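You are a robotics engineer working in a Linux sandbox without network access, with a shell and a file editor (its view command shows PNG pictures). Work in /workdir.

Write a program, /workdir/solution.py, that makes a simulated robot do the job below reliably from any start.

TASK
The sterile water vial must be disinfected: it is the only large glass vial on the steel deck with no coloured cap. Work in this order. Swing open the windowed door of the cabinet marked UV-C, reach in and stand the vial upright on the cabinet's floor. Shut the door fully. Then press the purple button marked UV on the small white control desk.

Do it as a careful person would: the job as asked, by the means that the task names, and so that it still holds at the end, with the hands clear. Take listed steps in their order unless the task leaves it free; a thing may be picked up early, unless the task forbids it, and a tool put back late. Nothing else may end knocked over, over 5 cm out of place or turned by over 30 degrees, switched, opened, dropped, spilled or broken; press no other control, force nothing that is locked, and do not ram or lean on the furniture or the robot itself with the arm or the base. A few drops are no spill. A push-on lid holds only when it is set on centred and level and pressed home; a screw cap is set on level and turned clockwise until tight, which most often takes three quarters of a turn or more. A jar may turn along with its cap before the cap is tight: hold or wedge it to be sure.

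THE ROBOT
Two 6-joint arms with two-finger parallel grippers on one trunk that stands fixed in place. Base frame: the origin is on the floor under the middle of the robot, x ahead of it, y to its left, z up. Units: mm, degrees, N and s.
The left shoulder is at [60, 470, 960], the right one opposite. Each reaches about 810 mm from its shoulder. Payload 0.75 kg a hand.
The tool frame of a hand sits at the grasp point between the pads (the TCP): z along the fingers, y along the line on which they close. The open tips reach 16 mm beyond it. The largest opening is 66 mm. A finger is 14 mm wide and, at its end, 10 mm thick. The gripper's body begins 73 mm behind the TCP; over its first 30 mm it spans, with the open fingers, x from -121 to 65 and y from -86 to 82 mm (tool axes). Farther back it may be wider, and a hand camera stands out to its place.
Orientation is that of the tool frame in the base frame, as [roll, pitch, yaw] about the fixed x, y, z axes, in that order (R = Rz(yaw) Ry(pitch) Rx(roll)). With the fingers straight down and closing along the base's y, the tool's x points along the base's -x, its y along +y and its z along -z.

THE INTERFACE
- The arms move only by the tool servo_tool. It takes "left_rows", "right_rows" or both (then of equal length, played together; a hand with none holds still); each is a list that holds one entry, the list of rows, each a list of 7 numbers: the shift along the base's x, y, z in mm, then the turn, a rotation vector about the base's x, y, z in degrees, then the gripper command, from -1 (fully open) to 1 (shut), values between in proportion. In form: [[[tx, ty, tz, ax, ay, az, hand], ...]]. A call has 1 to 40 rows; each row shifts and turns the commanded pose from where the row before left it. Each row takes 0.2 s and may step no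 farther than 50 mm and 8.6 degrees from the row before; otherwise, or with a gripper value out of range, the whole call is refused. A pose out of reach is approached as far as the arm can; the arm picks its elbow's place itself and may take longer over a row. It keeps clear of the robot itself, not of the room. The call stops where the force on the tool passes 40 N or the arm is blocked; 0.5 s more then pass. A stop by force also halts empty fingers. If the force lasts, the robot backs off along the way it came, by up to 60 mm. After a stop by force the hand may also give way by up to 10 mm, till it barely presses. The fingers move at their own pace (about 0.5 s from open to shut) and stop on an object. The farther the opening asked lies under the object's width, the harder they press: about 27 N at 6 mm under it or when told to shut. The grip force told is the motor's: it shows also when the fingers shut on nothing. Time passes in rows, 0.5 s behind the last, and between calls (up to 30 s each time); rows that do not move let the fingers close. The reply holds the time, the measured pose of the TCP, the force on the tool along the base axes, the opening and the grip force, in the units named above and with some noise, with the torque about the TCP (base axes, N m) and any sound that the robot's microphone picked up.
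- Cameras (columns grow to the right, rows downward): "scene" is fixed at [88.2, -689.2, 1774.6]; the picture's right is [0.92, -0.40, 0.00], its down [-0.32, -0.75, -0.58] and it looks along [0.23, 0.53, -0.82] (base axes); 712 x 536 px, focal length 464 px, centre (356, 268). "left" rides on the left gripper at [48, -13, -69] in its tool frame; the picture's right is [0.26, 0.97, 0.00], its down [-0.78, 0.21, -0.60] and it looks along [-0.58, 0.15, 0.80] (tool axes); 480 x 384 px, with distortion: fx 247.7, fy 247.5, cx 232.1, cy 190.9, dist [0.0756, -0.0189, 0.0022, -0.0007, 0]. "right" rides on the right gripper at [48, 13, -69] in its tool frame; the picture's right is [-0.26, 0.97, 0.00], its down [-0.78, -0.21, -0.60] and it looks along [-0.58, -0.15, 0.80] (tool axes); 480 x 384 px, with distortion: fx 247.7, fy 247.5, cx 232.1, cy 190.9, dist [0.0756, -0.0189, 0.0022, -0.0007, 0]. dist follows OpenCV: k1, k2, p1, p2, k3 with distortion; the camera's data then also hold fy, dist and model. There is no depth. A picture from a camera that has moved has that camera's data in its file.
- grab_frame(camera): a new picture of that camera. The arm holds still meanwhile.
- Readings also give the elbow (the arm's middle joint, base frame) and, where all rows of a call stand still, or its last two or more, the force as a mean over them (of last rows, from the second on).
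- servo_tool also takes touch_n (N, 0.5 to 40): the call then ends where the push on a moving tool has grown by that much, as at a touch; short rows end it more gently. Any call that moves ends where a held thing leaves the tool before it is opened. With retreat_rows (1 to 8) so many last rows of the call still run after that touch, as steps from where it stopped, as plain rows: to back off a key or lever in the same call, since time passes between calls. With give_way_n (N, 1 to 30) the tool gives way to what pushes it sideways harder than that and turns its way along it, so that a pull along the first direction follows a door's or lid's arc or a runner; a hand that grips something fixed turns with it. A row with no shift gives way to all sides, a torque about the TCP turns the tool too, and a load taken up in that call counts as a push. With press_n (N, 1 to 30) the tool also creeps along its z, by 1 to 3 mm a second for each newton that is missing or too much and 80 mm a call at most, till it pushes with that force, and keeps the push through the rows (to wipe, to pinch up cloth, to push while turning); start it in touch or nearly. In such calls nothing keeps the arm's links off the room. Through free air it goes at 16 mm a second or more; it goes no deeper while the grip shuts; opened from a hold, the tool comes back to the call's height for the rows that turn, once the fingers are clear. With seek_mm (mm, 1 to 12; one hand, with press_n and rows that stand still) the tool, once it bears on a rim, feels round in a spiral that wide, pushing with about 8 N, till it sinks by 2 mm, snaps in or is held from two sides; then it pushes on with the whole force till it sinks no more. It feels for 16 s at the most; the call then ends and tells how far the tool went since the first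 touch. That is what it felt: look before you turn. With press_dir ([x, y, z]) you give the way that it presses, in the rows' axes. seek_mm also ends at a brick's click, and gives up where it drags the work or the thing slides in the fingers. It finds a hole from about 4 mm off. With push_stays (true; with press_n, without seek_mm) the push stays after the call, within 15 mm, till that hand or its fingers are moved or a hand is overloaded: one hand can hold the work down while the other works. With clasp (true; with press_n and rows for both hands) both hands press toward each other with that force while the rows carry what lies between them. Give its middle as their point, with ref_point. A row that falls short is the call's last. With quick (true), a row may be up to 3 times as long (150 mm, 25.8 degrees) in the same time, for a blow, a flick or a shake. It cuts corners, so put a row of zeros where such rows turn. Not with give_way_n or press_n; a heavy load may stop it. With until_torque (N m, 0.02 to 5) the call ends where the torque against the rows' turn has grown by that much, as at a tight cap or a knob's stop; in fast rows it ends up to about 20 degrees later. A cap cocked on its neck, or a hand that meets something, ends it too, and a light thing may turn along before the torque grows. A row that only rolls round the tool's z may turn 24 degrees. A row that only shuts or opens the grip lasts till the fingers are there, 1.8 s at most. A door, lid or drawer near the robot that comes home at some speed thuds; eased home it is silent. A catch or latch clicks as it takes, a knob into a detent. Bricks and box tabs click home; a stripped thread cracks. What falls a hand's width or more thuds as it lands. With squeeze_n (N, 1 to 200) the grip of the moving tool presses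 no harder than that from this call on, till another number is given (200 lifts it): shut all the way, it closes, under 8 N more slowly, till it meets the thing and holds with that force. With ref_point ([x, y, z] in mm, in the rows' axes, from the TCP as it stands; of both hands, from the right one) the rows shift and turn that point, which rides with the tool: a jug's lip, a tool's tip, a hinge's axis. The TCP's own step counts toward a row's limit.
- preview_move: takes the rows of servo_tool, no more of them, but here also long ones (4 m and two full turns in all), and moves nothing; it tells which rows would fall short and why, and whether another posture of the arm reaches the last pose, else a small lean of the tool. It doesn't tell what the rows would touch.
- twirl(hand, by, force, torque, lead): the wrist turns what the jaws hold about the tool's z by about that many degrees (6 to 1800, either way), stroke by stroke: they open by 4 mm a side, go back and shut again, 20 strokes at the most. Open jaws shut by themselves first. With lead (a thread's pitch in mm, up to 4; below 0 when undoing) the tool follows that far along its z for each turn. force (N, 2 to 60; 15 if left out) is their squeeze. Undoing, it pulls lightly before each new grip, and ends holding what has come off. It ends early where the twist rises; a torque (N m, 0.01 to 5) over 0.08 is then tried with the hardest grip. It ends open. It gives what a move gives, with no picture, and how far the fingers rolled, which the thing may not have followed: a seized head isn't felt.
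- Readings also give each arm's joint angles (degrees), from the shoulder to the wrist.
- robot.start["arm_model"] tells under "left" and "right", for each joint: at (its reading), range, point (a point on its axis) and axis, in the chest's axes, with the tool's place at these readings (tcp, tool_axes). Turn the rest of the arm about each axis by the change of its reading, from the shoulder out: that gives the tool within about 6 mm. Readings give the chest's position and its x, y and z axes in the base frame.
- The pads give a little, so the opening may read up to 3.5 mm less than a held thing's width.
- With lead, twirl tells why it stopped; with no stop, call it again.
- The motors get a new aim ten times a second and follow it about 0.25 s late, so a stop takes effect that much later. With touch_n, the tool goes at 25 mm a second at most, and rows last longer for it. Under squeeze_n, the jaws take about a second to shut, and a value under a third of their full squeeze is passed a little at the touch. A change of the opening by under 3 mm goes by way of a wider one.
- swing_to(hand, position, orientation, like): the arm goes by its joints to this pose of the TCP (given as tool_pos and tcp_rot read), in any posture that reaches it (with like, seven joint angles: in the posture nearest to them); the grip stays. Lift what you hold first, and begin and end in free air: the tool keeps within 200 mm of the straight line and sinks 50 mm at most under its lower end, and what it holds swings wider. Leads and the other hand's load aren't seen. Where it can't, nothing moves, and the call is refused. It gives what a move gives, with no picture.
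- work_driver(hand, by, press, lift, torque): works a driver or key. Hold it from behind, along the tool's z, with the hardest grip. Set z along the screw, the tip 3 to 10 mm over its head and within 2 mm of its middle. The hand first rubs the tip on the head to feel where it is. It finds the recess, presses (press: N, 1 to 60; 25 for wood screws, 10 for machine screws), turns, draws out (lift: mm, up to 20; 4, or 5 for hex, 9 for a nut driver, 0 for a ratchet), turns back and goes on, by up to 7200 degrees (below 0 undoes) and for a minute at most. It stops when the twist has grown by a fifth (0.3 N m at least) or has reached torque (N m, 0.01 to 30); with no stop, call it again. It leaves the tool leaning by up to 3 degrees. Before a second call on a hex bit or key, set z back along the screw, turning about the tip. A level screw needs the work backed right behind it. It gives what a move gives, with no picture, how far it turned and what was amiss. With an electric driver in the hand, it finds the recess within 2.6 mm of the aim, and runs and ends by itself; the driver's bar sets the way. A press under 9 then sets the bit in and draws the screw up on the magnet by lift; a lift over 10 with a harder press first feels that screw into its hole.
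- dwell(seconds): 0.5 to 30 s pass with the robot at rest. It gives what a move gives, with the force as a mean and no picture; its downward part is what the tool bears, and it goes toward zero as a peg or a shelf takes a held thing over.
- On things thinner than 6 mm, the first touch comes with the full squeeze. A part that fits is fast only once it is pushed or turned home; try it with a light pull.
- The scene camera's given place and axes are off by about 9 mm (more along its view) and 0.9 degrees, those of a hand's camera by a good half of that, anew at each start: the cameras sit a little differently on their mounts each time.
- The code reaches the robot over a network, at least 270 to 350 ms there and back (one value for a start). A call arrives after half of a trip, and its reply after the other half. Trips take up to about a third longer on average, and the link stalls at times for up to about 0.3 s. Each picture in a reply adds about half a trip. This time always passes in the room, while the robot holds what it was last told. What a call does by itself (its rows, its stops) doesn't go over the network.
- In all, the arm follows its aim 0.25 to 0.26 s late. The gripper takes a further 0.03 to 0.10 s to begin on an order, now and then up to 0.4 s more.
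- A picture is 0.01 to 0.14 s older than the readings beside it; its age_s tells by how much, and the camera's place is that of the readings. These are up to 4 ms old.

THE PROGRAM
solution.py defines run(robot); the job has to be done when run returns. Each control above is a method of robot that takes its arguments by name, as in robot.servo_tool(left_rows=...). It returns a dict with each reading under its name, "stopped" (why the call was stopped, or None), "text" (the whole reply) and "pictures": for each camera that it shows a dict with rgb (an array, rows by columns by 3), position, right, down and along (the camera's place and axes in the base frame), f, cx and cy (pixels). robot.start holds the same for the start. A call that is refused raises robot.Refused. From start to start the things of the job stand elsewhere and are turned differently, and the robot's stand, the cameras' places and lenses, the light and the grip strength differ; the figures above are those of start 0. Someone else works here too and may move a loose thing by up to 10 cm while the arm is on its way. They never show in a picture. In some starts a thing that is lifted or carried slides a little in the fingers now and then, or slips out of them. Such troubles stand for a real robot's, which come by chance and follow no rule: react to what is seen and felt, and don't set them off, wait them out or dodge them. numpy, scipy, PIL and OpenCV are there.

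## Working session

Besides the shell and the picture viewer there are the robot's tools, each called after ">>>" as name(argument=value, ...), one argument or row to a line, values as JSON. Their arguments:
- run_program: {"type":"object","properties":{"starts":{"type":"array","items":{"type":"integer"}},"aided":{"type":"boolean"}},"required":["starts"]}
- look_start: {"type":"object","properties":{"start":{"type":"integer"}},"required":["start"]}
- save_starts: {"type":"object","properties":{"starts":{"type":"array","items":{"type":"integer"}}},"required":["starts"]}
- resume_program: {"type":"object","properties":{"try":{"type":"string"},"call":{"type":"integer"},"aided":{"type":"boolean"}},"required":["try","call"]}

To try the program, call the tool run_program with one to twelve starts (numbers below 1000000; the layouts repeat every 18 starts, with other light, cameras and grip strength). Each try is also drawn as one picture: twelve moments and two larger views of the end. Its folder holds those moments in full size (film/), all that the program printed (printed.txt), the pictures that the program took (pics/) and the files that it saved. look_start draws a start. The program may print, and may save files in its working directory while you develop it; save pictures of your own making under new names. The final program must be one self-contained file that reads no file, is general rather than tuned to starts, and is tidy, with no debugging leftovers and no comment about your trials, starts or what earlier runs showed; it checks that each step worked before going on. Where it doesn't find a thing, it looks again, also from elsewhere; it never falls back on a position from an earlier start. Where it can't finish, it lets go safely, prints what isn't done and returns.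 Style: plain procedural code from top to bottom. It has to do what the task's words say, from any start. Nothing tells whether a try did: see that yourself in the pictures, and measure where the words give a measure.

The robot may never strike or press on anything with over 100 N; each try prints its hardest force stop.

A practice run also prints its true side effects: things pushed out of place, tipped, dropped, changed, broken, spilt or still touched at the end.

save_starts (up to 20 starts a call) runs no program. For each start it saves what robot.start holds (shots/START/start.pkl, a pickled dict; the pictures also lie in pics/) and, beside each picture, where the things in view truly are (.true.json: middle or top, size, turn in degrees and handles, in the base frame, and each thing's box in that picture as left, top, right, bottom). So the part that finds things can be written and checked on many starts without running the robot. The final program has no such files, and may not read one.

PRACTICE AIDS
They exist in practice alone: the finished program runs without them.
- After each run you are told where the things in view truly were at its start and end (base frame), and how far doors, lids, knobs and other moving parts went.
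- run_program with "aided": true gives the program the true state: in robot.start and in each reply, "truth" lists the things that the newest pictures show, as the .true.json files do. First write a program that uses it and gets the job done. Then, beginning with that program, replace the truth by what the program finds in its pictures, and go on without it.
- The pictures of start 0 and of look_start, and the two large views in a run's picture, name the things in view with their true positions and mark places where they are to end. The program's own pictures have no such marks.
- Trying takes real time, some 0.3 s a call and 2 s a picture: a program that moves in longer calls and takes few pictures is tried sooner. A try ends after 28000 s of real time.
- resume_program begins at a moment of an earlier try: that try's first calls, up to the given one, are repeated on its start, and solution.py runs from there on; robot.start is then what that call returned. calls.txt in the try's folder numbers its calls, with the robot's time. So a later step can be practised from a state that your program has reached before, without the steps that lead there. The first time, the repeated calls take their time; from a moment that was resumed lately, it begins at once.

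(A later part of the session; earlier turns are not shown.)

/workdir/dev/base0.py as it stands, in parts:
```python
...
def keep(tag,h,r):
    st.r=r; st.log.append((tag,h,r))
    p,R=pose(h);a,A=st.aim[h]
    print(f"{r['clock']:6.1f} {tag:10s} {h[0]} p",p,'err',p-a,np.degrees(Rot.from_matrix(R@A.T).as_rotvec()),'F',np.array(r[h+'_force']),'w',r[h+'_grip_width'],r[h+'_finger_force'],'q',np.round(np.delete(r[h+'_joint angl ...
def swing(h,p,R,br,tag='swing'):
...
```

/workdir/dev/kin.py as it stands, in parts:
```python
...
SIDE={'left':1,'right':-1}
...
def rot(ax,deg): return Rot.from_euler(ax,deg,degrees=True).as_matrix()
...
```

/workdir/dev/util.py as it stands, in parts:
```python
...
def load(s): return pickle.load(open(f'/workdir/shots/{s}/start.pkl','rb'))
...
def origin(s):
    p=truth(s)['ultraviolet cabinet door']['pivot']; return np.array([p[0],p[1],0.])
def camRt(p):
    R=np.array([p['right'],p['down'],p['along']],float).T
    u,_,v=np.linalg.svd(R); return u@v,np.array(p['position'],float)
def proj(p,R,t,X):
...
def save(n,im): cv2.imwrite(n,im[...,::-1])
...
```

View /tmp/m.png

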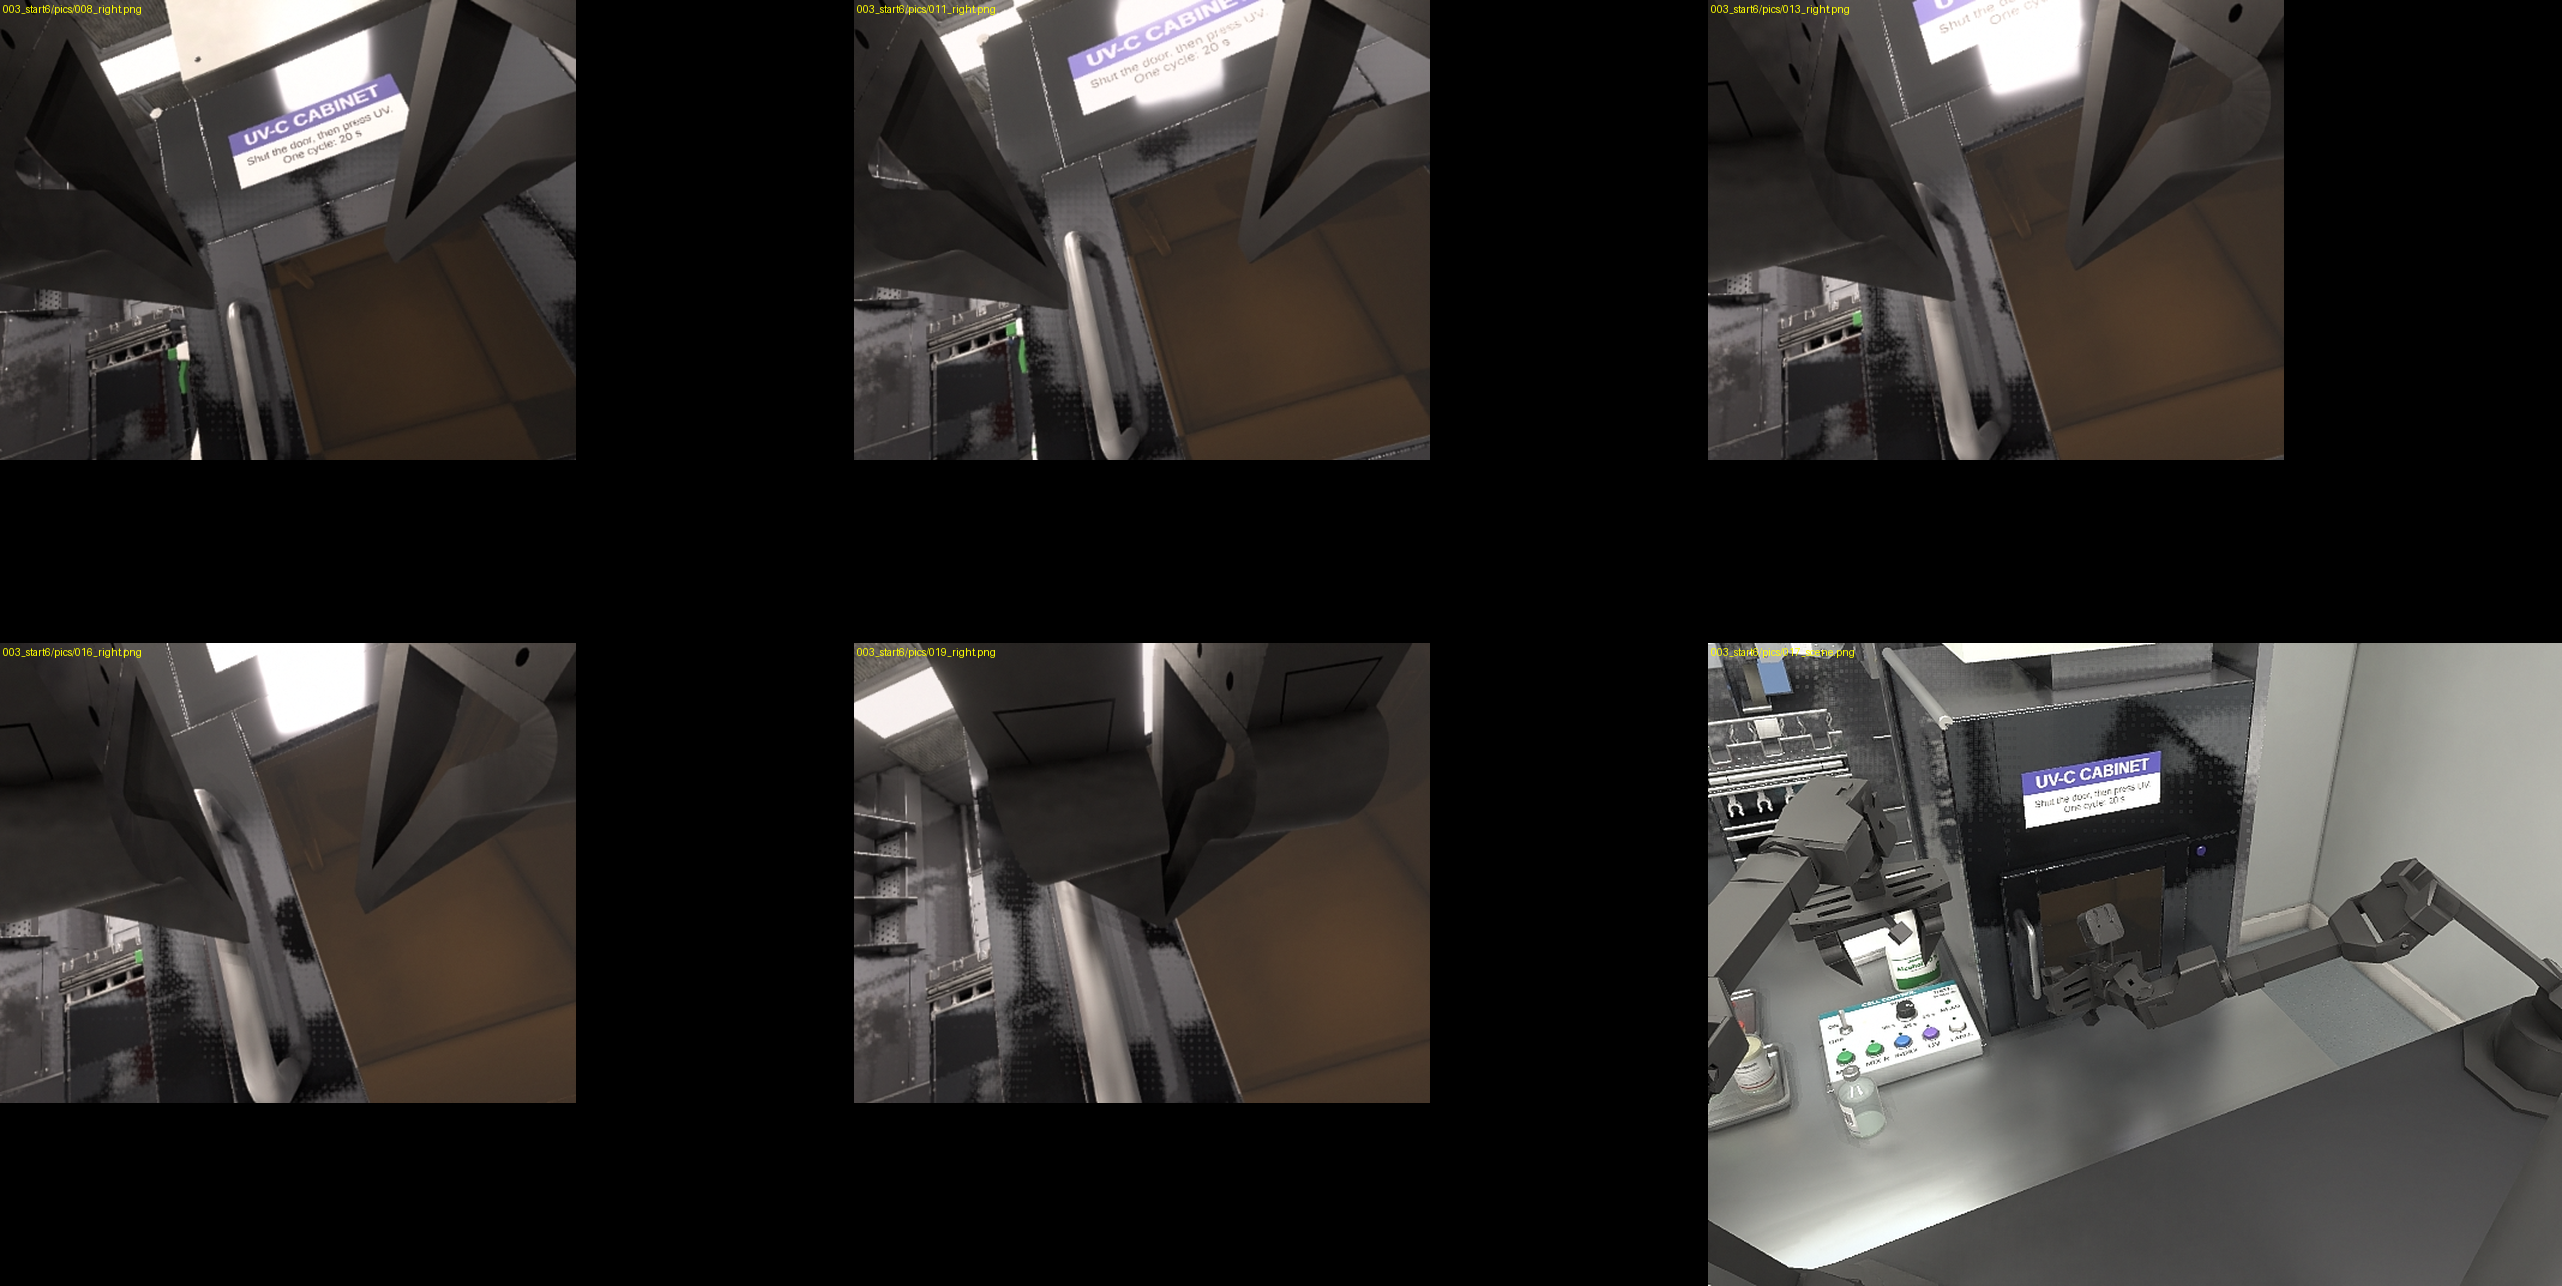

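```bash
cd /workdir/dev; cat > fing1.py <<'E'
from util import *
from kin import *
def toolcam(d,h):
    p=d['pictures'][h];R,t=camRt(p);Rt=rot('xyz',d[h+'_tcp_rot']);return p,Rt.T@R,Rt.T@(t-d[h+'_tool_pos'])
if __name__=='__main__':
    for s in range(18):
        d=load(s)
        print(s,*[(toolcam(d,h)[2].round(0),toolcam(d,h)[1][:,2].round(2)) for h in ['left','right']],d['pictures']['left']['f'],d['pictures']['left']['cx'],d['pictures']['left']['dist'][:2],d['pictures']['right']['f'])
    ims=[]
    for s,h in [(5,'left'),(6,'right')]:
        p,R,t=toolcam(load(s),h)
        im=cv2.resize((255*(p['rgb']/255.)**.55).astype(np.uint8),None,fx=2,fy=2,interpolation=cv2.INTER_CUBIC)
        for sg in (1,-1):
            A=np.array([[7,33,16],[-7,33,16],[-7,43,16],[7,43,16]])*[1,sg,1];B=np.array([[20,33,-40],[-20,33,-40],[-20,60,-40],[20,60,-40]])*[1,sg,1]
            for a,b in list(zip(A,B))+list(zip(A,np.roll(A,1,0))):
                uv=proj(p,R,t,np.linspace(a,b,20))*2+.5
                cv2.polylines(im,[(uv*16).astype(np.int32)],False,(255,0,0),1,cv2.LINE_AA,4)
        ims.append(im)
    save('/tmp/a.png',np.hstack(ims))
E
python3 fing1.py
```

```text
0 (array([ 49., -14., -70.]), array([-0.58,  0.15,  0.8 ])) (array([ 48.,  13., -69.]), array([-0.58, -0.15,  0.8 ])) 247.7 232.1 [ 0.0756 -0.0189] 247.7
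1 (array([ 49., -13., -70.]), array([-0.58,  0.15,  0.8 ])) (array([ 48.,  12., -69.]), array([-0.58, -0.15,  0.8 ])) 247.7 232.1 [ 0.0756 -0.0189] 247.7
2 (array([ 47., -12., -70.]), array([-0.58,  0.15,  0.8 ])) (array([ 48.,  13., -69.]), array([-0.58, -0.15,  0.8 ])) 247.7 232.1 [ 0.0756 -0.0189] 247.7
3 (array([ 48., -13., -69.]), array([-0.58,  0.15,  0.8 ])) (array([ 48.,  13., -69.]), array([-0.58, -0.15,  0.8 ])) 247.7 232.1 [ 0.0756 -0.0189] 247.7
4 (array([ 49., -12., -69.]), array([-0.58,  0.15,  0.8 ])) (array([ 48.,  13., -69.]), array([-0.58, -0.15,  0.8 ])) 247.7 232.1 [ 0.0756 -0.0189] 247.7
5 (array([ 49., -13., -70.]), array([-0.58,  0.15,  0.8 ])) (array([ 48.,  13., -69.]), array([-0.58, -0.15,  0.8 ])) 247.7 232.1 [ 0.0756 -0.0189] 247.7
6 (array([ 48., -12., -70.]), array([-0.58,  0.15,  0.8 ])) (array([ 48.,  13., -69.]), array([-0.58, -0.15,  0.8 ])) 247.7 232.1 [ 0.0756 -0.0189] 247.7
7 (array([ 49., -14., -70.]), array([-0.58,  0.15,  0.8 ])) (array([ 48.,  13., -69.]), array([-0.58, -0.15,  0.8 ])) 247.7 232.1 [ 0.0756 -0.0189] 247.7
8 (array([ 49., -14., -70.]), array([-0.58,  0.15,  0.8 ])) (array([ 48.,  13., -69.]), array([-0.58, -0.15,  0.8 ])) 247.7 232.1 [ 0.0756 -0.0189] 247.7
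9 (array([ 47., -12., -70.]), array([-0.58,  0.15,  0.8 ])) (array([ 48.,  13., -69.]), array([-0.58, -0.15,  0.8 ])) 247.7 232.1 [ 0.0756 -0.0189] 247.7
10 (array([ 48., -12., -70.]), array([-0.58,  0.15,  0.8 ])) (array([ 48.,  13., -69.]), array([-0.58, -0.15,  0.8 ])) 247.7 232.1 [ 0.0756 -0.0189] 247.7
11 (array([ 48., -11., -70.]), array([-0.58,  0.15,  0.8 ])) (array([ 48.,  13., -69.]), array([-0.58, -0.15,  0.8 ])) 247.7 232.1 [ 0.0756 -0.0189] 247.7
12 (array([ 47., -13., -70.]), array([-0.58,  0.15,  0.8 ])) (array([ 48.,  13., -69.]), array([-0.58, -0.15,  0.8 ])) 247.7 232.1 [ 0.0756 -0.0189] 247.7
13 (array([ 47., -14., -70.]), array([-0.58,  0.15,  0.8 ])) (array([ 48.,  13., -69.]), array([-0.58, -0.15,  0.8 ])) 247.7 232.1 [ 0.0756 -0.0189] 247.7
14 (array([ 49., -12., -70.]), array([-0.58,  0.15,  0.8 ])) (array([ 48.,  12., -69.]), array([-0.58, -0.15,  0.8 ])) 247.7 232.1 [ 0.0756 -0.0189] 247.7
15 (array([ 47., -12., -70.]), array([-0.58,  0.15,  0.8 ])) (array([ 47.,  13., -69.]), array([-0.58, -0.15,  0.8 ])) 247.7 232.1 [ 0.0756 -0.0189] 247.7
16 (array([ 49., -12., -70.]), array([-0.58,  0.15,  0.8 ])) (array([ 48.,  13., -68.]), array([-0.58, -0.15,  0.8 ])) 247.7 232.1 [ 0.0756 -0.0189] 247.7
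17 (array([ 47., -14., -70.]), array([-0.58,  0.15,  0.8 ])) (array([ 48.,  13., -69.]), array([-0.57, -0.15,  0.8 ])) 247.7 232.1 [ 0.0756 -0.0189] 247.7
```

View /tmp/a.png

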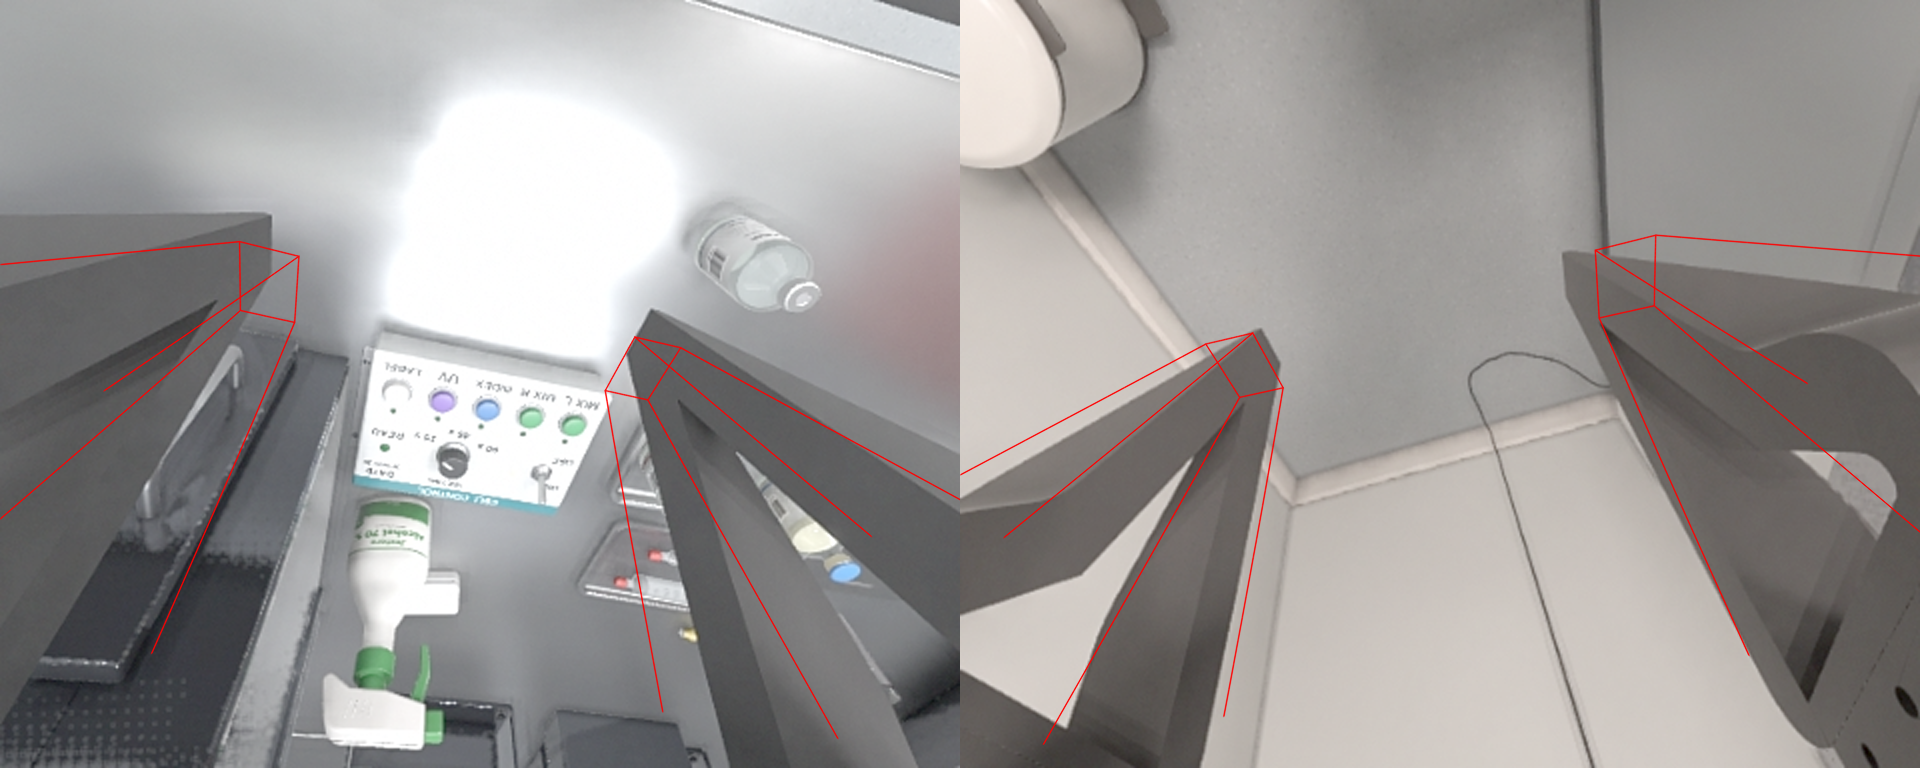

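>>> save_starts(
  starts=[18,19,20,21,22,23,24,25,26,27,28,29,30,31,32,33,34,35],
)

```text
shots/18: start.pkl, pics/000_scene.true.json, pics/000_right.true.json, pics/000_left.true.json
shots/19: start.pkl, pics/000_scene.true.json, pics/000_right.true.json, pics/000_left.true.json
shots/20: start.pkl, pics/000_scene.true.json, pics/000_right.true.json, pics/000_left.true.json
shots/21: start.pkl, pics/000_scene.true.json, pics/000_right.true.json, pics/000_left.true.json
shots/22: start.pkl, pics/000_scene.true.json, pics/000_right.true.json, pics/000_left.true.json
shots/23: start.pkl, pics/000_scene.true.json, pics/000_right.true.json, pics/000_left.true.json
shots/24: start.pkl, pics/000_scene.true.json, pics/000_right.true.json, pics/000_left.true.json
shots/25: start.pkl, pics/000_scene.true.json, pics/000_right.true.json, pics/000_left.true.json
shots/26: start.pkl, pics/000_scene.true.json, pics/000_right.true.json, pics/000_left.true.json
shots/27: start.pkl, pics/000_scene.true.json, pics/000_right.true.json, pics/000_left.true.json
shots/28: start.pkl, pics/000_scene.true.json, pics/000_right.true.json, pics/000_left.true.json
shots/29: start.pkl, pics/000_scene.true.json, pics/000_right.true.json, pics/000_left.true.json
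shots/30: start.pkl, pics/000_scene.true.json, pics/000_right.true.json, pics/000_left.true.json
shots/31: start.pkl, pics/000_scene.true.json, pics/000_right.true.json, pics/000_left.true.json
shots/32: start.pkl, pics/000_scene.true.json, pics/000_right.true.json, pics/000_left.true.json
shots/33: start.pkl, pics/000_scene.true.json, pics/000_right.true.json, pics/000_left.true.json
shots/34: start.pkl, pics/000_scene.true.json, pics/000_right.true.json, pics/000_left.true.json
shots/35: start.pkl, pics/000_scene.true.json, pics/000_right.true.json, pics/000_left.true.json
```

```bash
cd /workdir/dev; cat > vis0.py <<'E'
from util import *
from kin import *
GREY=np.array([1,1,1])/3
def sample(img,uv):
    uv=uv.astype(np.float32);sh=uv.shape[:-1];uv=uv.reshape(-1,sh[-1],2)
    return cv2.remap(img,uv[...,0],uv[...,1],cv2.INTER_LINEAR,borderMode=cv2.BORDER_REPLICATE).reshape(*sh,*img.shape[2:])
def prep(p): return cv2.GaussianBlur(p['rgb'].astype(np.float32),(0,0),0.8)
def outline(p,R,t,P,T):
    uv=proj(p,R,t,P);d=proj(p,R,t,P+.5*T)-uv;d/=np.linalg.norm(d,axis=-1,keepdims=True)+1e-9
    return uv,np.stack([-d[...,1],d[...,0]],-1)
def search(img,uv,n,W,reach):
    s=np.arange(-reach-1,reach+1.01,.5);tg=np.stack([n[:,1],-n[:,0]],-1)
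    pr=sum(sample(img,uv[:,None]+s[None,:,None]*n[:,None]+k*tg[:,None]) for k in(-1.5,0,1.5))/3
    v=(pr*W[:,None]).sum(2);g=v[:,4:]-v[:,:-4];s=s[2:-2]
    lum=pr.mean(2)[:,2:-2]+15
    peak=np.zeros_like(g,bool);peak[:,1:-1]=(g[:,1:-1]>=g[:,2:])&(g[:,1:-1]>g[:,:-2])
    sc=np.where(peak,np.minimum(g/lum,.5),0)*np.exp(-.5*(s/reach)**2)
    k=np.clip(sc.argmax(1),1,len(s)-2);i=np.arange(len(k))
    a,b,c=g[i,k-1],g[i,k],g[i,k+1]
    return s[k]+.25*np.clip((a-c)/np.minimum(a-2*b+c,-1e-6),-1,1),sc[i,k]
def coarse(img,uv,n,W,ok,span):
    im=cv2.GaussianBlur(img,(0,0),1.5);lum=im.mean(2,keepdims=True)+15
    gx=cv2.Sobel(im,-1,1,0,scale=.5)/lum;gy=cv2.Sobel(im,-1,0,1,scale=.5)/lum
    d=np.arange(-span,span+1,2.);D=np.stack(np.meshgrid(d,d),-1).reshape(-1,2)
    q=uv[ok][None]+D[:,None]
    r=((sample(gx,q)*n[ok,0,None]+sample(gy,q)*n[ok,1,None])*W[ok]).sum(2)
    sc=np.clip(r,-.1,.3).mean(1);return D[sc.argmax()],sc.max()
def inside(p,uv,m=3):
    H,W=p['rgb'].shape[:2];return (uv[:,0]>m)&(uv[:,0]<W-1-m)&(uv[:,1]>m)&(uv[:,1]<H-1-m)
def fit(p,shape,W,sig,x=None,span=0,reaches=(8,5,3,2),valid=None,thr=.04):
    img=prep(p);x=np.zeros(len(sig)) if x is None else x.copy();sig=np.array(sig,float)
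    for reach in ((0,) if span else ())+tuple(reaches):
        uv,n=shape(x);ok=inside(p,uv)
        if valid is not None: ok&=valid(x,uv)
        if reach==0:
            D,_=coarse(img,uv,n,W,ok,span);tgt=uv+D;good=ok;scale=4
        else:
            s,st=search(img,uv,n,W,reach);tgt=uv+s[:,None]*n;good=ok&(st>thr);scale=reach/4
        for it in range(3):
            f=lambda x:((shape(x)[0]-tgt)*n).sum(1)[good]
            r=f(x);J=np.array([f(x+e*.01) - r for e in np.diag(sig)]).T/.01
            w=1/(1+(r/(scale*(2 if it==0 else 1)))**2)/(1.5**2) if reach else np.ones(len(r))/9
            H=J.T@(J*w[:,None])+np.eye(len(x))
            x=x-sig*np.linalg.solve(H,J.T@(w*r)+x/sig)
    r=((shape(x)[0]-tgt)*n).sum(1)
    return x,dict(tgt=tgt,n=n,ok=ok,good=good,inl=good&(abs(r)<1),r=r,cov=np.linalg.inv(H)*np.outer(sig,sig),uv=shape(x)[0])
def seg(a,b,n,lo=.05,hi=.95):
    a=np.array(a,float);b=np.array(b,float)
    return a+np.linspace(lo,hi,n)[:,None]*(b-a),np.tile((b-a)/np.linalg.norm(b-a),(n,1))
def draw(p,info,sc=2):
    im=cv2.resize((255*(p['rgb']/255.)**.7).astype(np.uint8),None,fx=sc,fy=sc,interpolation=cv2.INTER_CUBIC)
    for u,o,i in zip(info['uv'],info['ok'],info['inl']):
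        if abs(u).max()<2000: cv2.circle(im,tuple(((u*sc+(sc-1)/2)*16).astype(int)),20,(0,255,0) if i else (255,0,0) if o else (0,0,255),-1,cv2.LINE_AA,4)
    return im
def rv(v): return Rot.from_rotvec(np.radians(v)).as_matrix()
E
cat > fing2.py <<'E'
from vis0 import *
from fing1 import toolcam
np.set_printoptions(precision=3,suppress=True,linewidth=160)
N=36
nom={}
for h in SIDE:
    A=[toolcam(load(s),h) for s in range(N)]
    nom[h]=(Rot.from_matrix([a[1] for a in A]).mean().as_matrix(),np.mean([a[2] for a in A],0));print(h,nom[h][0].T,nom[h][1],Rot.from_matrix(nom[h][0]).as_euler('xyz',degrees=True))
def model(m,w):
    tx,dy,nx,ny,fx,fy,tx2=m;P=[];T=[]
    for sg in(1,-1):
        a=np.array([tx,w/2+dy,16]);b=np.array([-tx2,w/2+dy,16])
        for k,(u,v,n) in enumerate([(a+30*np.array([nx,ny,-1]),a,16),(a,b,5),(b,b+45*np.array([-fx,fy,-1]),16)]):
            p,t=seg(u*[1,sg,1],v*[1,sg,1],n,*((.2,.8) if k==1 else (.05,.95)));P.append(p);T.append(t*sg)
    return np.vstack(P),np.vstack(T)
m=np.array([5,0,.3,.3,.3,0,5.]);m0=m.copy()
for rnd in range(4):
    obs=[];ims=[]
    P,T=model(m,66)
    for s in range(N):
        d=load(s)
        for h in SIDE:
            p=d['pictures'][h];R,t=nom[h]
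            sh=lambda x:outline(p,rv(x[:3])@R,t+x[3:],P,T)
            x,info=fit(p,sh,np.tile(GREY,(len(P),1)),[.35]*3+[3]*3,span=30,reaches=(16,12,8,5,3,2))
            ims.append(draw(p,info,1))
            if info['inl'].sum()>(30 if rnd==0 else 45): obs.append((p,h,x,info))
    def f(z):
        P,T=model(z[:7],66);r=[(z[:7]-m0)/[5,5,.5,.5,.5,.05,5]]
        for k,(p,h,x,i) in enumerate(obs):
            e=z[7+6*k:13+6*k];R,t=nom[h]
            r+=[((proj(p,rv(e[:3])@R,t+e[3:],P)-i['tgt'])*i['n']).sum(1)[i['good']]/.7,e/([.35]*3+[3]*3)/2]
        return np.concatenate(r)
    from scipy.sparse import lil_matrix
    z0=np.r_[m,np.concatenate([o[2] for o in obs])];Sp=lil_matrix((len(f(z0)),len(z0)));Sp[:,:7]=1;row=7
    for k,o in enumerate(obs):
        n=o[3]['good'].sum()+6;Sp[row:row+n,7+6*k:13+6*k]=1;row+=n
    z=least_squares(f,z0,loss='soft_l1',jac_sparsity=Sp,x_scale='jac',max_nfev=60);m=z.x[:7];E=z.x[7:].reshape(-1,6)
    print(len(obs),m,np.median(abs(z.fun)),E.mean(0),E.std(0),np.mean([o[3]['inl'].sum() for o in obs]))
save('/tmp/a.png',np.vstack([np.hstack(ims[4*i+8:4*i+12]) for i in range(2)]))
E
python3 fing2.py
```

```text
left [[ 0.256  0.967  0.   ]
 [-0.776  0.205 -0.597]
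 [-0.577  0.153  0.802]] [ 47.915 -12.706 -70.027] [-36.639  -0.008  75.175]
right [[-0.256  0.967 -0.   ]
 [-0.776 -0.206 -0.597]
 [-0.577 -0.153  0.802]] [ 47.75   12.636 -68.738] [-36.637   0.001 104.845]
2 [ 4.811 -0.027  0.253  0.314  0.276 -0.015  4.525] 0.20837466299327034 [-0.556  0.001 -0.196 -0.271  0.997  0.175] [0.177 0.205 0.362 3.384 0.132 0.551] 33.5
37 [ 9.034 -0.721  0.229  0.355  0.214 -0.019  0.589] 0.17452364159439104 [-0.107 -0.021 -0.049 -0.306 -0.619  0.226] [0.418 0.313 0.424 2.831 2.532 2.941] 49.513513513513516
52 [ 9.229 -0.665  0.226  0.36   0.194 -0.013  0.661] 0.1662853899686056 [-0.081 -0.022 -0.051 -0.231 -0.603  0.275] [0.396 0.403 0.418 2.798 2.316 3.054] 56.21153846153846
59 [ 9.222 -0.532  0.221  0.376  0.233  0.014  0.762] 0.16478670610350346 [-0.058 -0.017 -0.017 -0.276 -0.604  0.19 ] [0.404 0.368 0.488 3.184 2.43  3.411] 59.69491525423729
```

View /tmp/a.png

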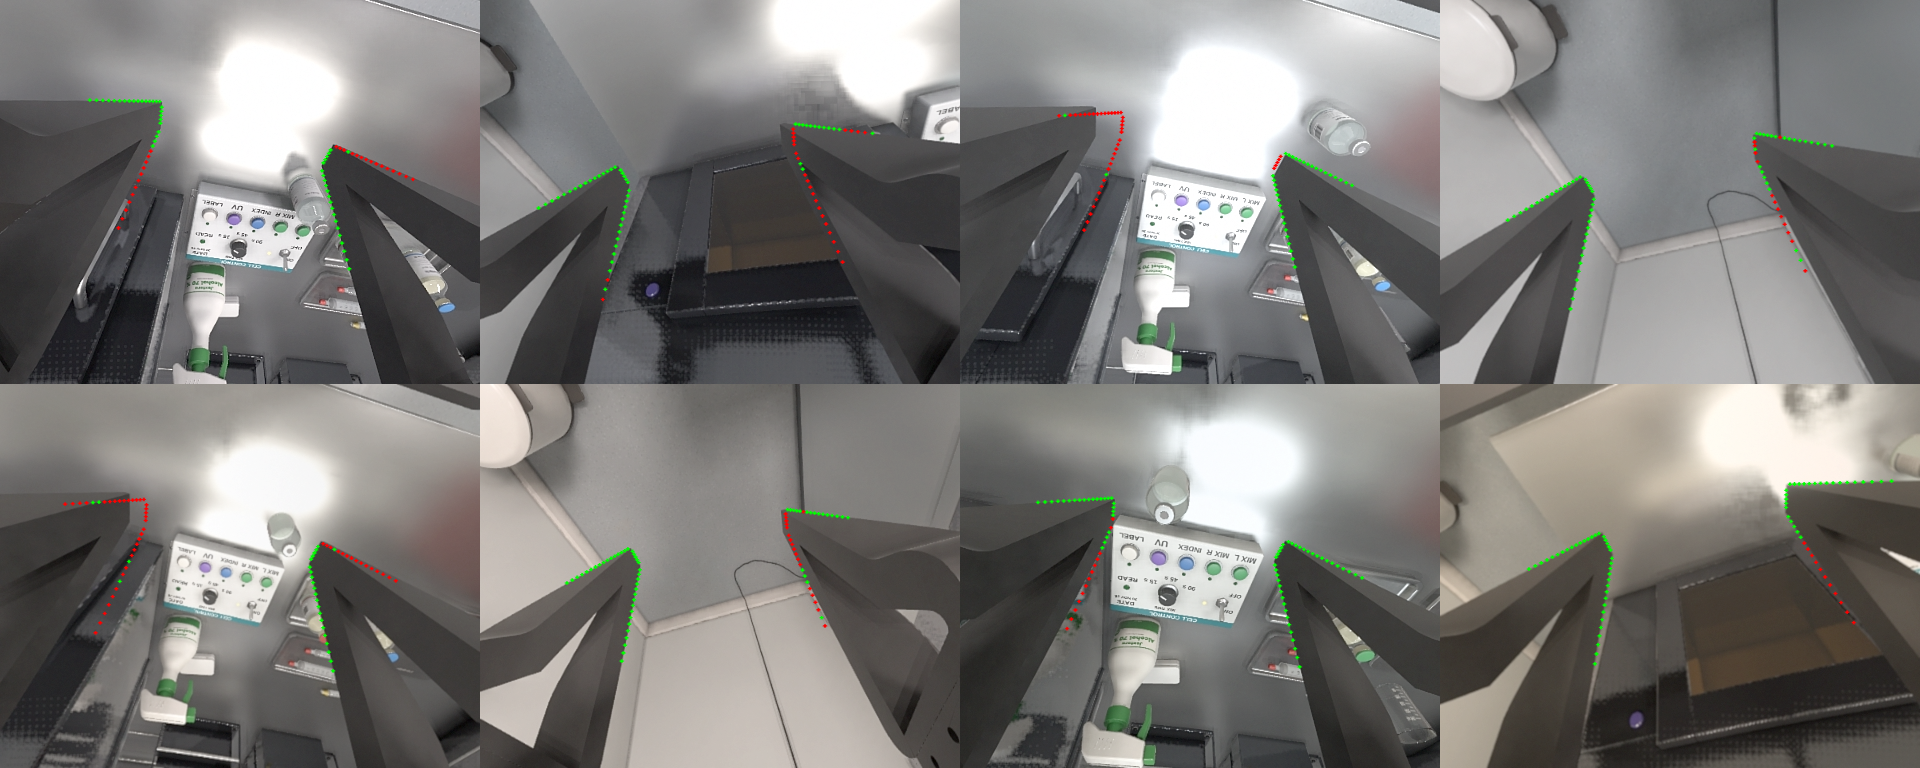

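```bash
cd /workdir/dev; cat > vis1.py <<'E'
from vis0 import *
from fing1 import toolcam
np.set_printoptions(precision=1,suppress=True,linewidth=170)
def lens(p,c):
    z=np.maximum(c[...,2],1e-3);x=c[...,0]/z;y=c[...,1]/z
    if 'dist' in p:
        k1,k2,p1,p2,k3=p['dist'];r2=np.minimum(x*x+y*y,2.5);g=1+k1*r2+k2*r2*r2+k3*r2**3
        x,y=x*g+2*p1*x*y+p2*(r2+2*x*x),y*g+p1*(r2+2*y*y)+2*p2*x*y
    return np.stack([p['f']*x+p['cx'],p.get('fy',p['f'])*y+p['cy']],-1)
def outl(p,R,t,P,T):
    c=(P-t[...,None,:])@R;uv=lens(p,c);d=lens(p,c+.5*(T@R))-uv;d/=np.linalg.norm(d,axis=-1,keepdims=True)+1e-9
    return uv,np.stack([-d[...,1],d[...,0]],-1)
def best(p,shape,W,cands,ok,blur=2.,sig=None):
    im=cv2.GaussianBlur(p['rgb'].astype(np.float32),(0,0),blur);lum=im.mean(2,keepdims=True)+15
    gx=cv2.Sobel(im,-1,1,0,scale=blur/3)/lum;gy=cv2.Sobel(im,-1,0,1,scale=blur/3)/lum
    out=[]
    for X in np.array_split(cands,1+len(cands)//500):
        uv,n=shape(X);uv=uv[:,ok];n=n[:,ok]
        r=((sample(gx,uv)*n[...,:1]+sample(gy,uv)*n[...,1:])*W[ok]).sum(2)
        H,Wd=im.shape[:2];r*=(uv[...,0]>0)&(uv[...,0]<Wd)&(uv[...,1]>0)&(uv[...,1]<H)
        out.append(np.clip(r,-.05,.25).mean(1))
    return np.concatenate(out)
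def mesh(*a): return np.stack(np.meshgrid(*a,indexing='ij'),-1).reshape(-1,len(a)).astype(float)
def finger_model(w,m=(9.2,-.5,.221,.376,.233,.014,.76)):
    tx,dy,nx,ny,fx,fy,tx2=m;P=[];T=[]
    for sg in(1,-1):
        a=np.array([tx,w/2+dy,16]);b=np.array([-tx2,w/2+dy,16])
        for k,(u,v,n) in enumerate([(a+30*np.array([nx,ny,-1]),a,14),(a,b,7),(b,b+40*np.array([-fx,fy,-1]),14)]):
            p,t=seg(u*[1,sg,1],v*[1,sg,1],n,*((.2,.8) if k==1 else (.05,.95)));P.append(p);T.append(t*sg)
    return np.vstack(P),np.vstack(T)
def mount(p,R,t,w=66,m=None):
    P,T=finger_model(w) if m is None else finger_model(w,m);W=np.tile(GREY,(len(P),1))
    sh=lambda x:outl(p,rv(x[...,:3])@R,t+x[...,3:],P,T)
    g=np.arange(-9,9.1,1.);C=mesh([0],[0],[0],g,g,np.arange(-10,10.1,2));C[:,3:]=C[:,3:]@R.T
    x=C[best(p,sh,W,C,np.ones(len(P),bool)).argmax()]
    x,info=fit(p,sh,W,[.35]*3+[3]*3,x=x,reaches=(6,4,3,2))
    return rv(x[:3])@R,t+x[3:],x,info
def hidden(tc,X,w,m=2.5):
    # tc camera in tool, X points in tool
    d=X-tc;L=np.linalg.norm(d,axis=1,keepdims=True);s=np.arange(20,130,3.)
    q=tc+(d/L)[:,None]*s[None,:,None];b=16-q[...,2];y=abs(q[...,1])-w/2;bulge=np.clip(b-35,0,15)
    return ((b>-m)&(y>-m)&(y<2+.4*b+bulge+m)&(q[...,0]>-1-.24*b-m)&(q[...,0]<9+.24*b+bulge*.5+m)&(s<L)).any(1)
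VIO=np.array([0,-1,1.]);AMB=np.array([1,0,-1.]);GRN=np.array([-1,1,0.]);BLU=np.array([-1,0,1.])
G0=dict(sx=15.7,sy0=44.3,sy1=244.4,sz0=1123.6,sz1=1198.8,szb=1169,wx=-2,wy0=42,wy1=240,wz0=838,wz1=1026,hr=6.,hz0=875,hz1=985,br=9.7,bz=825.,dx0=-19,dx1=140,dxt=126,dy0=355,dy1=570,dz=818,bx=17,by=421.5,hx=-32,hy=265)
def cell_model(g,eye):
    parts=[]
    def add(name,PT,w): parts.append((name,PT[0],PT[1],np.tile(w,(len(PT[0]),1))))
    def line(name,a,b,n,w): add(name,seg(a,b,n),w)
    # walk clockwise as seen: the high side lies to the right
    x,y0,y1,z0,z1,zb=[g[k] for k in('sx','sy0','sy1','sz0','sz1','szb')]
    line('sign',(x,y1,z1),(x,y0,z1),16,VIO);line('sign',(x,y0,z1),(x,y0,zb),4,VIO);line('sign',(x,y0,zb),(x,y1,zb),16,VIO);line('sign',(x,y1,zb),(x,y1,z1),4,VIO)
    line('sign',(x,y0,zb),(x,y0,z0),6,GREY);line('sign',(x,y0,z0),(x,y1,z0),16,GREY);line('sign',(x,y1,z0),(x,y1,zb),6,GREY)
    x,y0,y1,z0,z1=[g[k] for k in('wx','wy0','wy1','wz0','wz1')];c=[(x,y1,z1),(x,y0,z1),(x,y0,z0),(x,y1,z0)]
    for i in range(4): line('window',c[i],c[(i+1)%4],14,AMB)
    h=np.array([g['hx'],g['hy'],0]);v=(h-eye)*[1,1,0];r=np.cross(v/np.linalg.norm(v),[0,0,1])*g['hr']
    line('handle',h+r+[0,0,g['hz1']],h+r+[0,0,g['hz0']],12,GREY);line('handle',h-r+[0,0,g['hz0']],h-r+[0,0,g['hz1']],12,GREY)
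    a=np.linspace(0,2*np.pi,10,endpoint=False);ring=np.c_[np.cos(a),-np.sin(a),0*a];tan=np.c_[-np.sin(a),-np.cos(a),0*a]
    for k,w in enumerate([VIO,BLU,GRN,GRN]):
        c=np.array([g['bx'],g['by']+40.8*k,g['bz']]);P=c+g['br']*ring;P[:,2]+=np.clip(-3*ring@((eye-c)/np.linalg.norm((eye-c)[:2])),-1.5,1.5)
        add('button',(P,tan),w)
    x0,x1,xt,y0,y1,z=[g[k] for k in('dx0','dx1','dxt','dy0','dy1','dz')]
    line('desk',(x1,y1,z),(x1,y0,z),12,GRN);line('desk',(xt,y0,z),(xt,y1,z),12,GRN)
    line('desk',(xt,y0,z),(x0,y0,z),10,GREY);line('desk',(x0,y1,z),(xt,y1,z),10,GREY)
    return np.concatenate([[q[0]]*len(q[1]) for q in parts]),*[np.vstack([q[i] for q in parts]) for i in(1,2,3)]
def locate(p,Rm,tm,tp,A,w,g=G0,x0=None,skip=()):
    # tp,A: tool as read, in the cell frame
    names,P,T,W=cell_model(g,tp+A@tm)
    def cam(x):
        B=rv(x[...,:3])@A;return B@Rm,tp+x[...,3:]+B@tm
    sh=lambda x:outl(p,*cam(x),P,T)
    def valid(x,uv):
        B=rv(x[:3])@A;e=cam(x)[1];v=~hidden(tm,(P-tp-x[3:])@B,w)&~np.isin(names,skip)
        v&=~((names=='sign')&(e[0]>-40));return v
    if x0 is None:
        R=A@Rm;a=np.arange(-10,10.1,.8);C=mesh(a,a,[-5,-2.5,0,2.5,5],[0],[0],[0]);C[:,:3]=C[:,:3]@R.T
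        z=np.zeros(6);ok=valid(z,None)&inside(p,sh(z)[0],-10)
        x0=C[best(p,sh,W,C,ok,2.5).argmax()]
    x,info=fit(p,sh,W,[4]*3+[15]*3,x=x0,reaches=(14,10,7,5,3,2),valid=valid);info['names']=names
    return x,info
def report(info): return ' '.join(f"{n}:{(info['inl']&(info['names']==n)).sum()}/{(info['ok']&(info['names']==n)).sum()}" for n in['sign','window','handle','button','desk'])
E
cat > fing3.py <<'E'
from vis1 import *
N=36
NOM={h:(rot('xyz',[-36.638,0,90-14.83*SIDE[h]]),np.array([47.75,-12.64*SIDE[h],-68.74])) for h in SIDE}
if __name__=='__main__':
  m=np.array((9.2,-.5,.221,.376,.233,.014,.76))
  for rnd in range(2):
    obs=[];ims=[]
    for s in range(N):
        d=load(s)
        for h in SIDE:
            p=d['pictures'][h];_,_,x,info=mount(p,*NOM[h],m=m)
            if info['inl'].sum()>44: obs.append((p,h,x,info))
            else: print(s,h,info['inl'].sum(),x)
    m0=m.copy()
    def f(z):
        P,T=finger_model(66,z[:7]);r=[(z[:7]-m0)/[5,5,.5,.5,.5,.05,5]]
        for k,(p,h,x,i) in enumerate(obs):
            e=z[7+6*k:13+6*k];R,t=NOM[h]
            r+=[((proj(p,rv(e[:3])@R,t+e[3:],P)-i['tgt'])*i['n']).sum(1)[i['good']]/.7,e/([.35]*3+[3]*3)/2]
        return np.concatenate(r)
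    from scipy.sparse import lil_matrix
    z0=np.r_[m,np.concatenate([o[2] for o in obs])];Sp=lil_matrix((len(f(z0)),len(z0)));Sp[:,:7]=1;row=7
    for k,o in enumerate(obs):
        n=o[3]['good'].sum()+6;Sp[row:row+n,7+6*k:13+6*k]=1;row+=n
    z=least_squares(f,z0,loss='soft_l1',jac_sparsity=Sp,x_scale='jac',max_nfev=60);m=z.x[:7];E=z.x[7:].reshape(-1,6)
    print(len(obs),[round(v,3) for v in m.tolist()],np.median(abs(z.fun)),E.mean(0),E.std(0),abs(E).max(0),np.mean([o[3]['inl'].sum() for o in obs]))
E
time python3 fing3.py
cat > loc1.py <<'E'
from vis1 import *
from fing3 import NOM
import sys
def toolof(p,h):
    R,t=camRt(p);A=R@NOM[h][0].T;return t-A@NOM[h][1],A
if __name__=='__main__':
  d=load(6);O=origin(6);ims=[]
  M={h:mount(d['pictures'][h],*NOM[h]) for h in SIDE};print([M[h][2] for h in M])
  pics=[('left',r['pictures']['left'],66) for tag,r in pickle.load(open('../runs/002_start6/log.pkl','rb')) if 'left' in r['pictures']]
  pics+=[(h,r['pictures'][h],r['state'][h+'_grip_width']) for tag,h,r in pickle.load(open('../runs/003_start6/log.pkl','rb')) if tag.startswith('pic') and h!='scene']
  for h,p,w in pics:
    tp,A=toolof(p,h);x,info=locate(p,*M[h][:2],tp-O,A,w);print(h,tp,x,np.sqrt(np.diag(info['cov'])),report(info));ims.append(draw(p,info,1)[::-1,::-1])
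  save('/tmp/a.png',np.vstack([np.hstack(ims[4*i:4*i+4]) for i in range(2)]))
E
time python3 loc1.py
```

```text
3 left 42 [ -0.1  -0.1   0.1   0.4   1.2 -10.5]
17 right 37 [-0.3  0.   0.5 -6.1  2.5  4.9]
26 right 31 [-0.3 -0.1  0.1 -4.7  5.7  4.1]
69 [10.253, -0.845, 0.214, 0.395, 0.282, 0.05, -0.22] 0.1396935106727376 [-0.1 -0.  -0.1 -0.2 -0.5  0.5] [0.3 0.3 0.4 3.9 2.9 4.4] [0.9 0.7 1.  9.8 9.4 9.8] 59.94202898550725
3 left 39 [ -0.1  -0.1   0.1   1.3   0.9 -10.2]
17 right 38 [-0.4  0.   0.5 -5.9  2.   7. ]
22 right 42 [-0.1 -0.   0.1  1.2 -0.2 -0.5]
69 [10.467, -0.893, 0.209, 0.413, 0.312, 0.072, -0.359] 0.14348368526335706 [-0.1  0.  -0.1 -0.1 -0.6  0.6] [0.3 0.3 0.4 4.1 3.  4.5] [0.9 0.7 0.9 9.8 9.6 9.9] 62.21739130434783
[array([-0.1,  0. , -0. , -5.6,  4. ,  7. ]), array([-0.3, -0. ,  0.3,  4.9,  2.8, -9. ])]
left [ 272.2  229.5 1157.5] [-1.9  3.5  0.6 -3.3  0.1  4.2] [0.5 0.6 0.6 4.  4.6 4.8] sign:0/0 window:9/13 handle:15/24 button:40/40 desk:44/44
left [ 299.8  120.4 1038.3] [-1.1  4.3  2.8  1.1 11.1 -4. ] [0.1 0.2 0.2 0.7 0.7 1.2] sign:35/36 window:36/42 handle:20/24 button:19/24 desk:33/35
left [329.2  64.1 976.7] [-1.2  4.5  3.9  6.1 15.5 -0.4] [0.1 0.2 0.4 0.9 1.2 1. ] sign:30/30 window:37/45 handle:5/13 button:0/0 desk:4/24
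left [375.8  82.9 933.5] [ 0.6 -0.1  0.   5.   3.5 -0.1] [0.3 0.8 0.8 1.8 1.7 4. ] sign:8/31 window:0/21 handle:12/24 button:0/0 desk:9/31
right [304.7  70.  980.1] [ 4.4  6.6 -9.1 -3.  11.2  3.1] [0.7 1.4 0.8 8.5 3.8 3.2] sign:47/59 window:2/30 handle:8/21 button:0/0 desk:0/0
right [375.7  97.7 946.1] [ 6.8  4.6 -8.8 11.5  6.   3.2] [0.3 0.4 0.4 1.4 0.9 1.5] sign:33/50 window:3/21 handle:9/24 button:0/0 desk:0/0
right [416.8 112.4 937.3] [ 7.1  6.6 -4.5  1.  -1.8  3.8] [0.6 1.2 2.7 7.9 2.7 3.7] sign:6/21 window:2/20 handle:4/24 button:0/0 desk:0/0
right [437.8 121.9 932.4] [  1.1  -5.1  -2.  -13.2  -4.3  15. ] [ 0.8  2.3  2.4  7.6  2.1 13. ] sign:11/29 window:0/11 handle:3/20 button:0/0 desk:0/0
right [456.5 128.6 946.7] [ 2.3  0.6 -0.  -3.  -3.3 -0. ] [ 1.1  3.9  4.   4.   1.2 15. ] sign:0/0 window:0/5 handle:8/9 button:0/0 desk:0/0
right [ 230.  -100.5  946.8] [ 4.1  0.7 -5.  34.  12.8  6.7] [0.3 0.6 0.5 5.9 5.5 3.7] sign:0/0 window:6/8 handle:12/24 button:24/40 desk:12/24
left [ 293.9  195.7 1024.1] [-1.4  4.2  3.   1.1 11.3 -3.1] [0.1 0.2 0.2 0.6 0.8 1.3] sign:23/23 window:33/36 handle:15/24 button:29/40 desk:37/42
left [341.3  99.9 944.9] [-1.6  3.   3.7  0.4 14.2 -3.8] [0.1 0.6 0.4 1.1 0.9 2.1] sign:0/0 window:31/33 handle:12/24 button:6/10 desk:17/20
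left [409.7  56.8 924.5] [-2.5  1.4  3.5  2.5 -0.2 -8.6] [1.3 1.4 2.3 3.7 5.8 5.1] sign:0/0 window:14/32 handle:2/4 button:0/0 desk:5/21
right [380.4 100.  940.9] [ 6.9  4.7 -8.5  9.9  3.7  3.2] [0.3 0.5 0.6 1.7 1.1 1.8] sign:24/41 window:2/20 handle:7/24 button:0/0 desk:0/0
real	0m16.630s
user	0m15.179s
sys	0m1.509s

real	0m2.850s
user	0m2.584s
sys	0m0.470s
```

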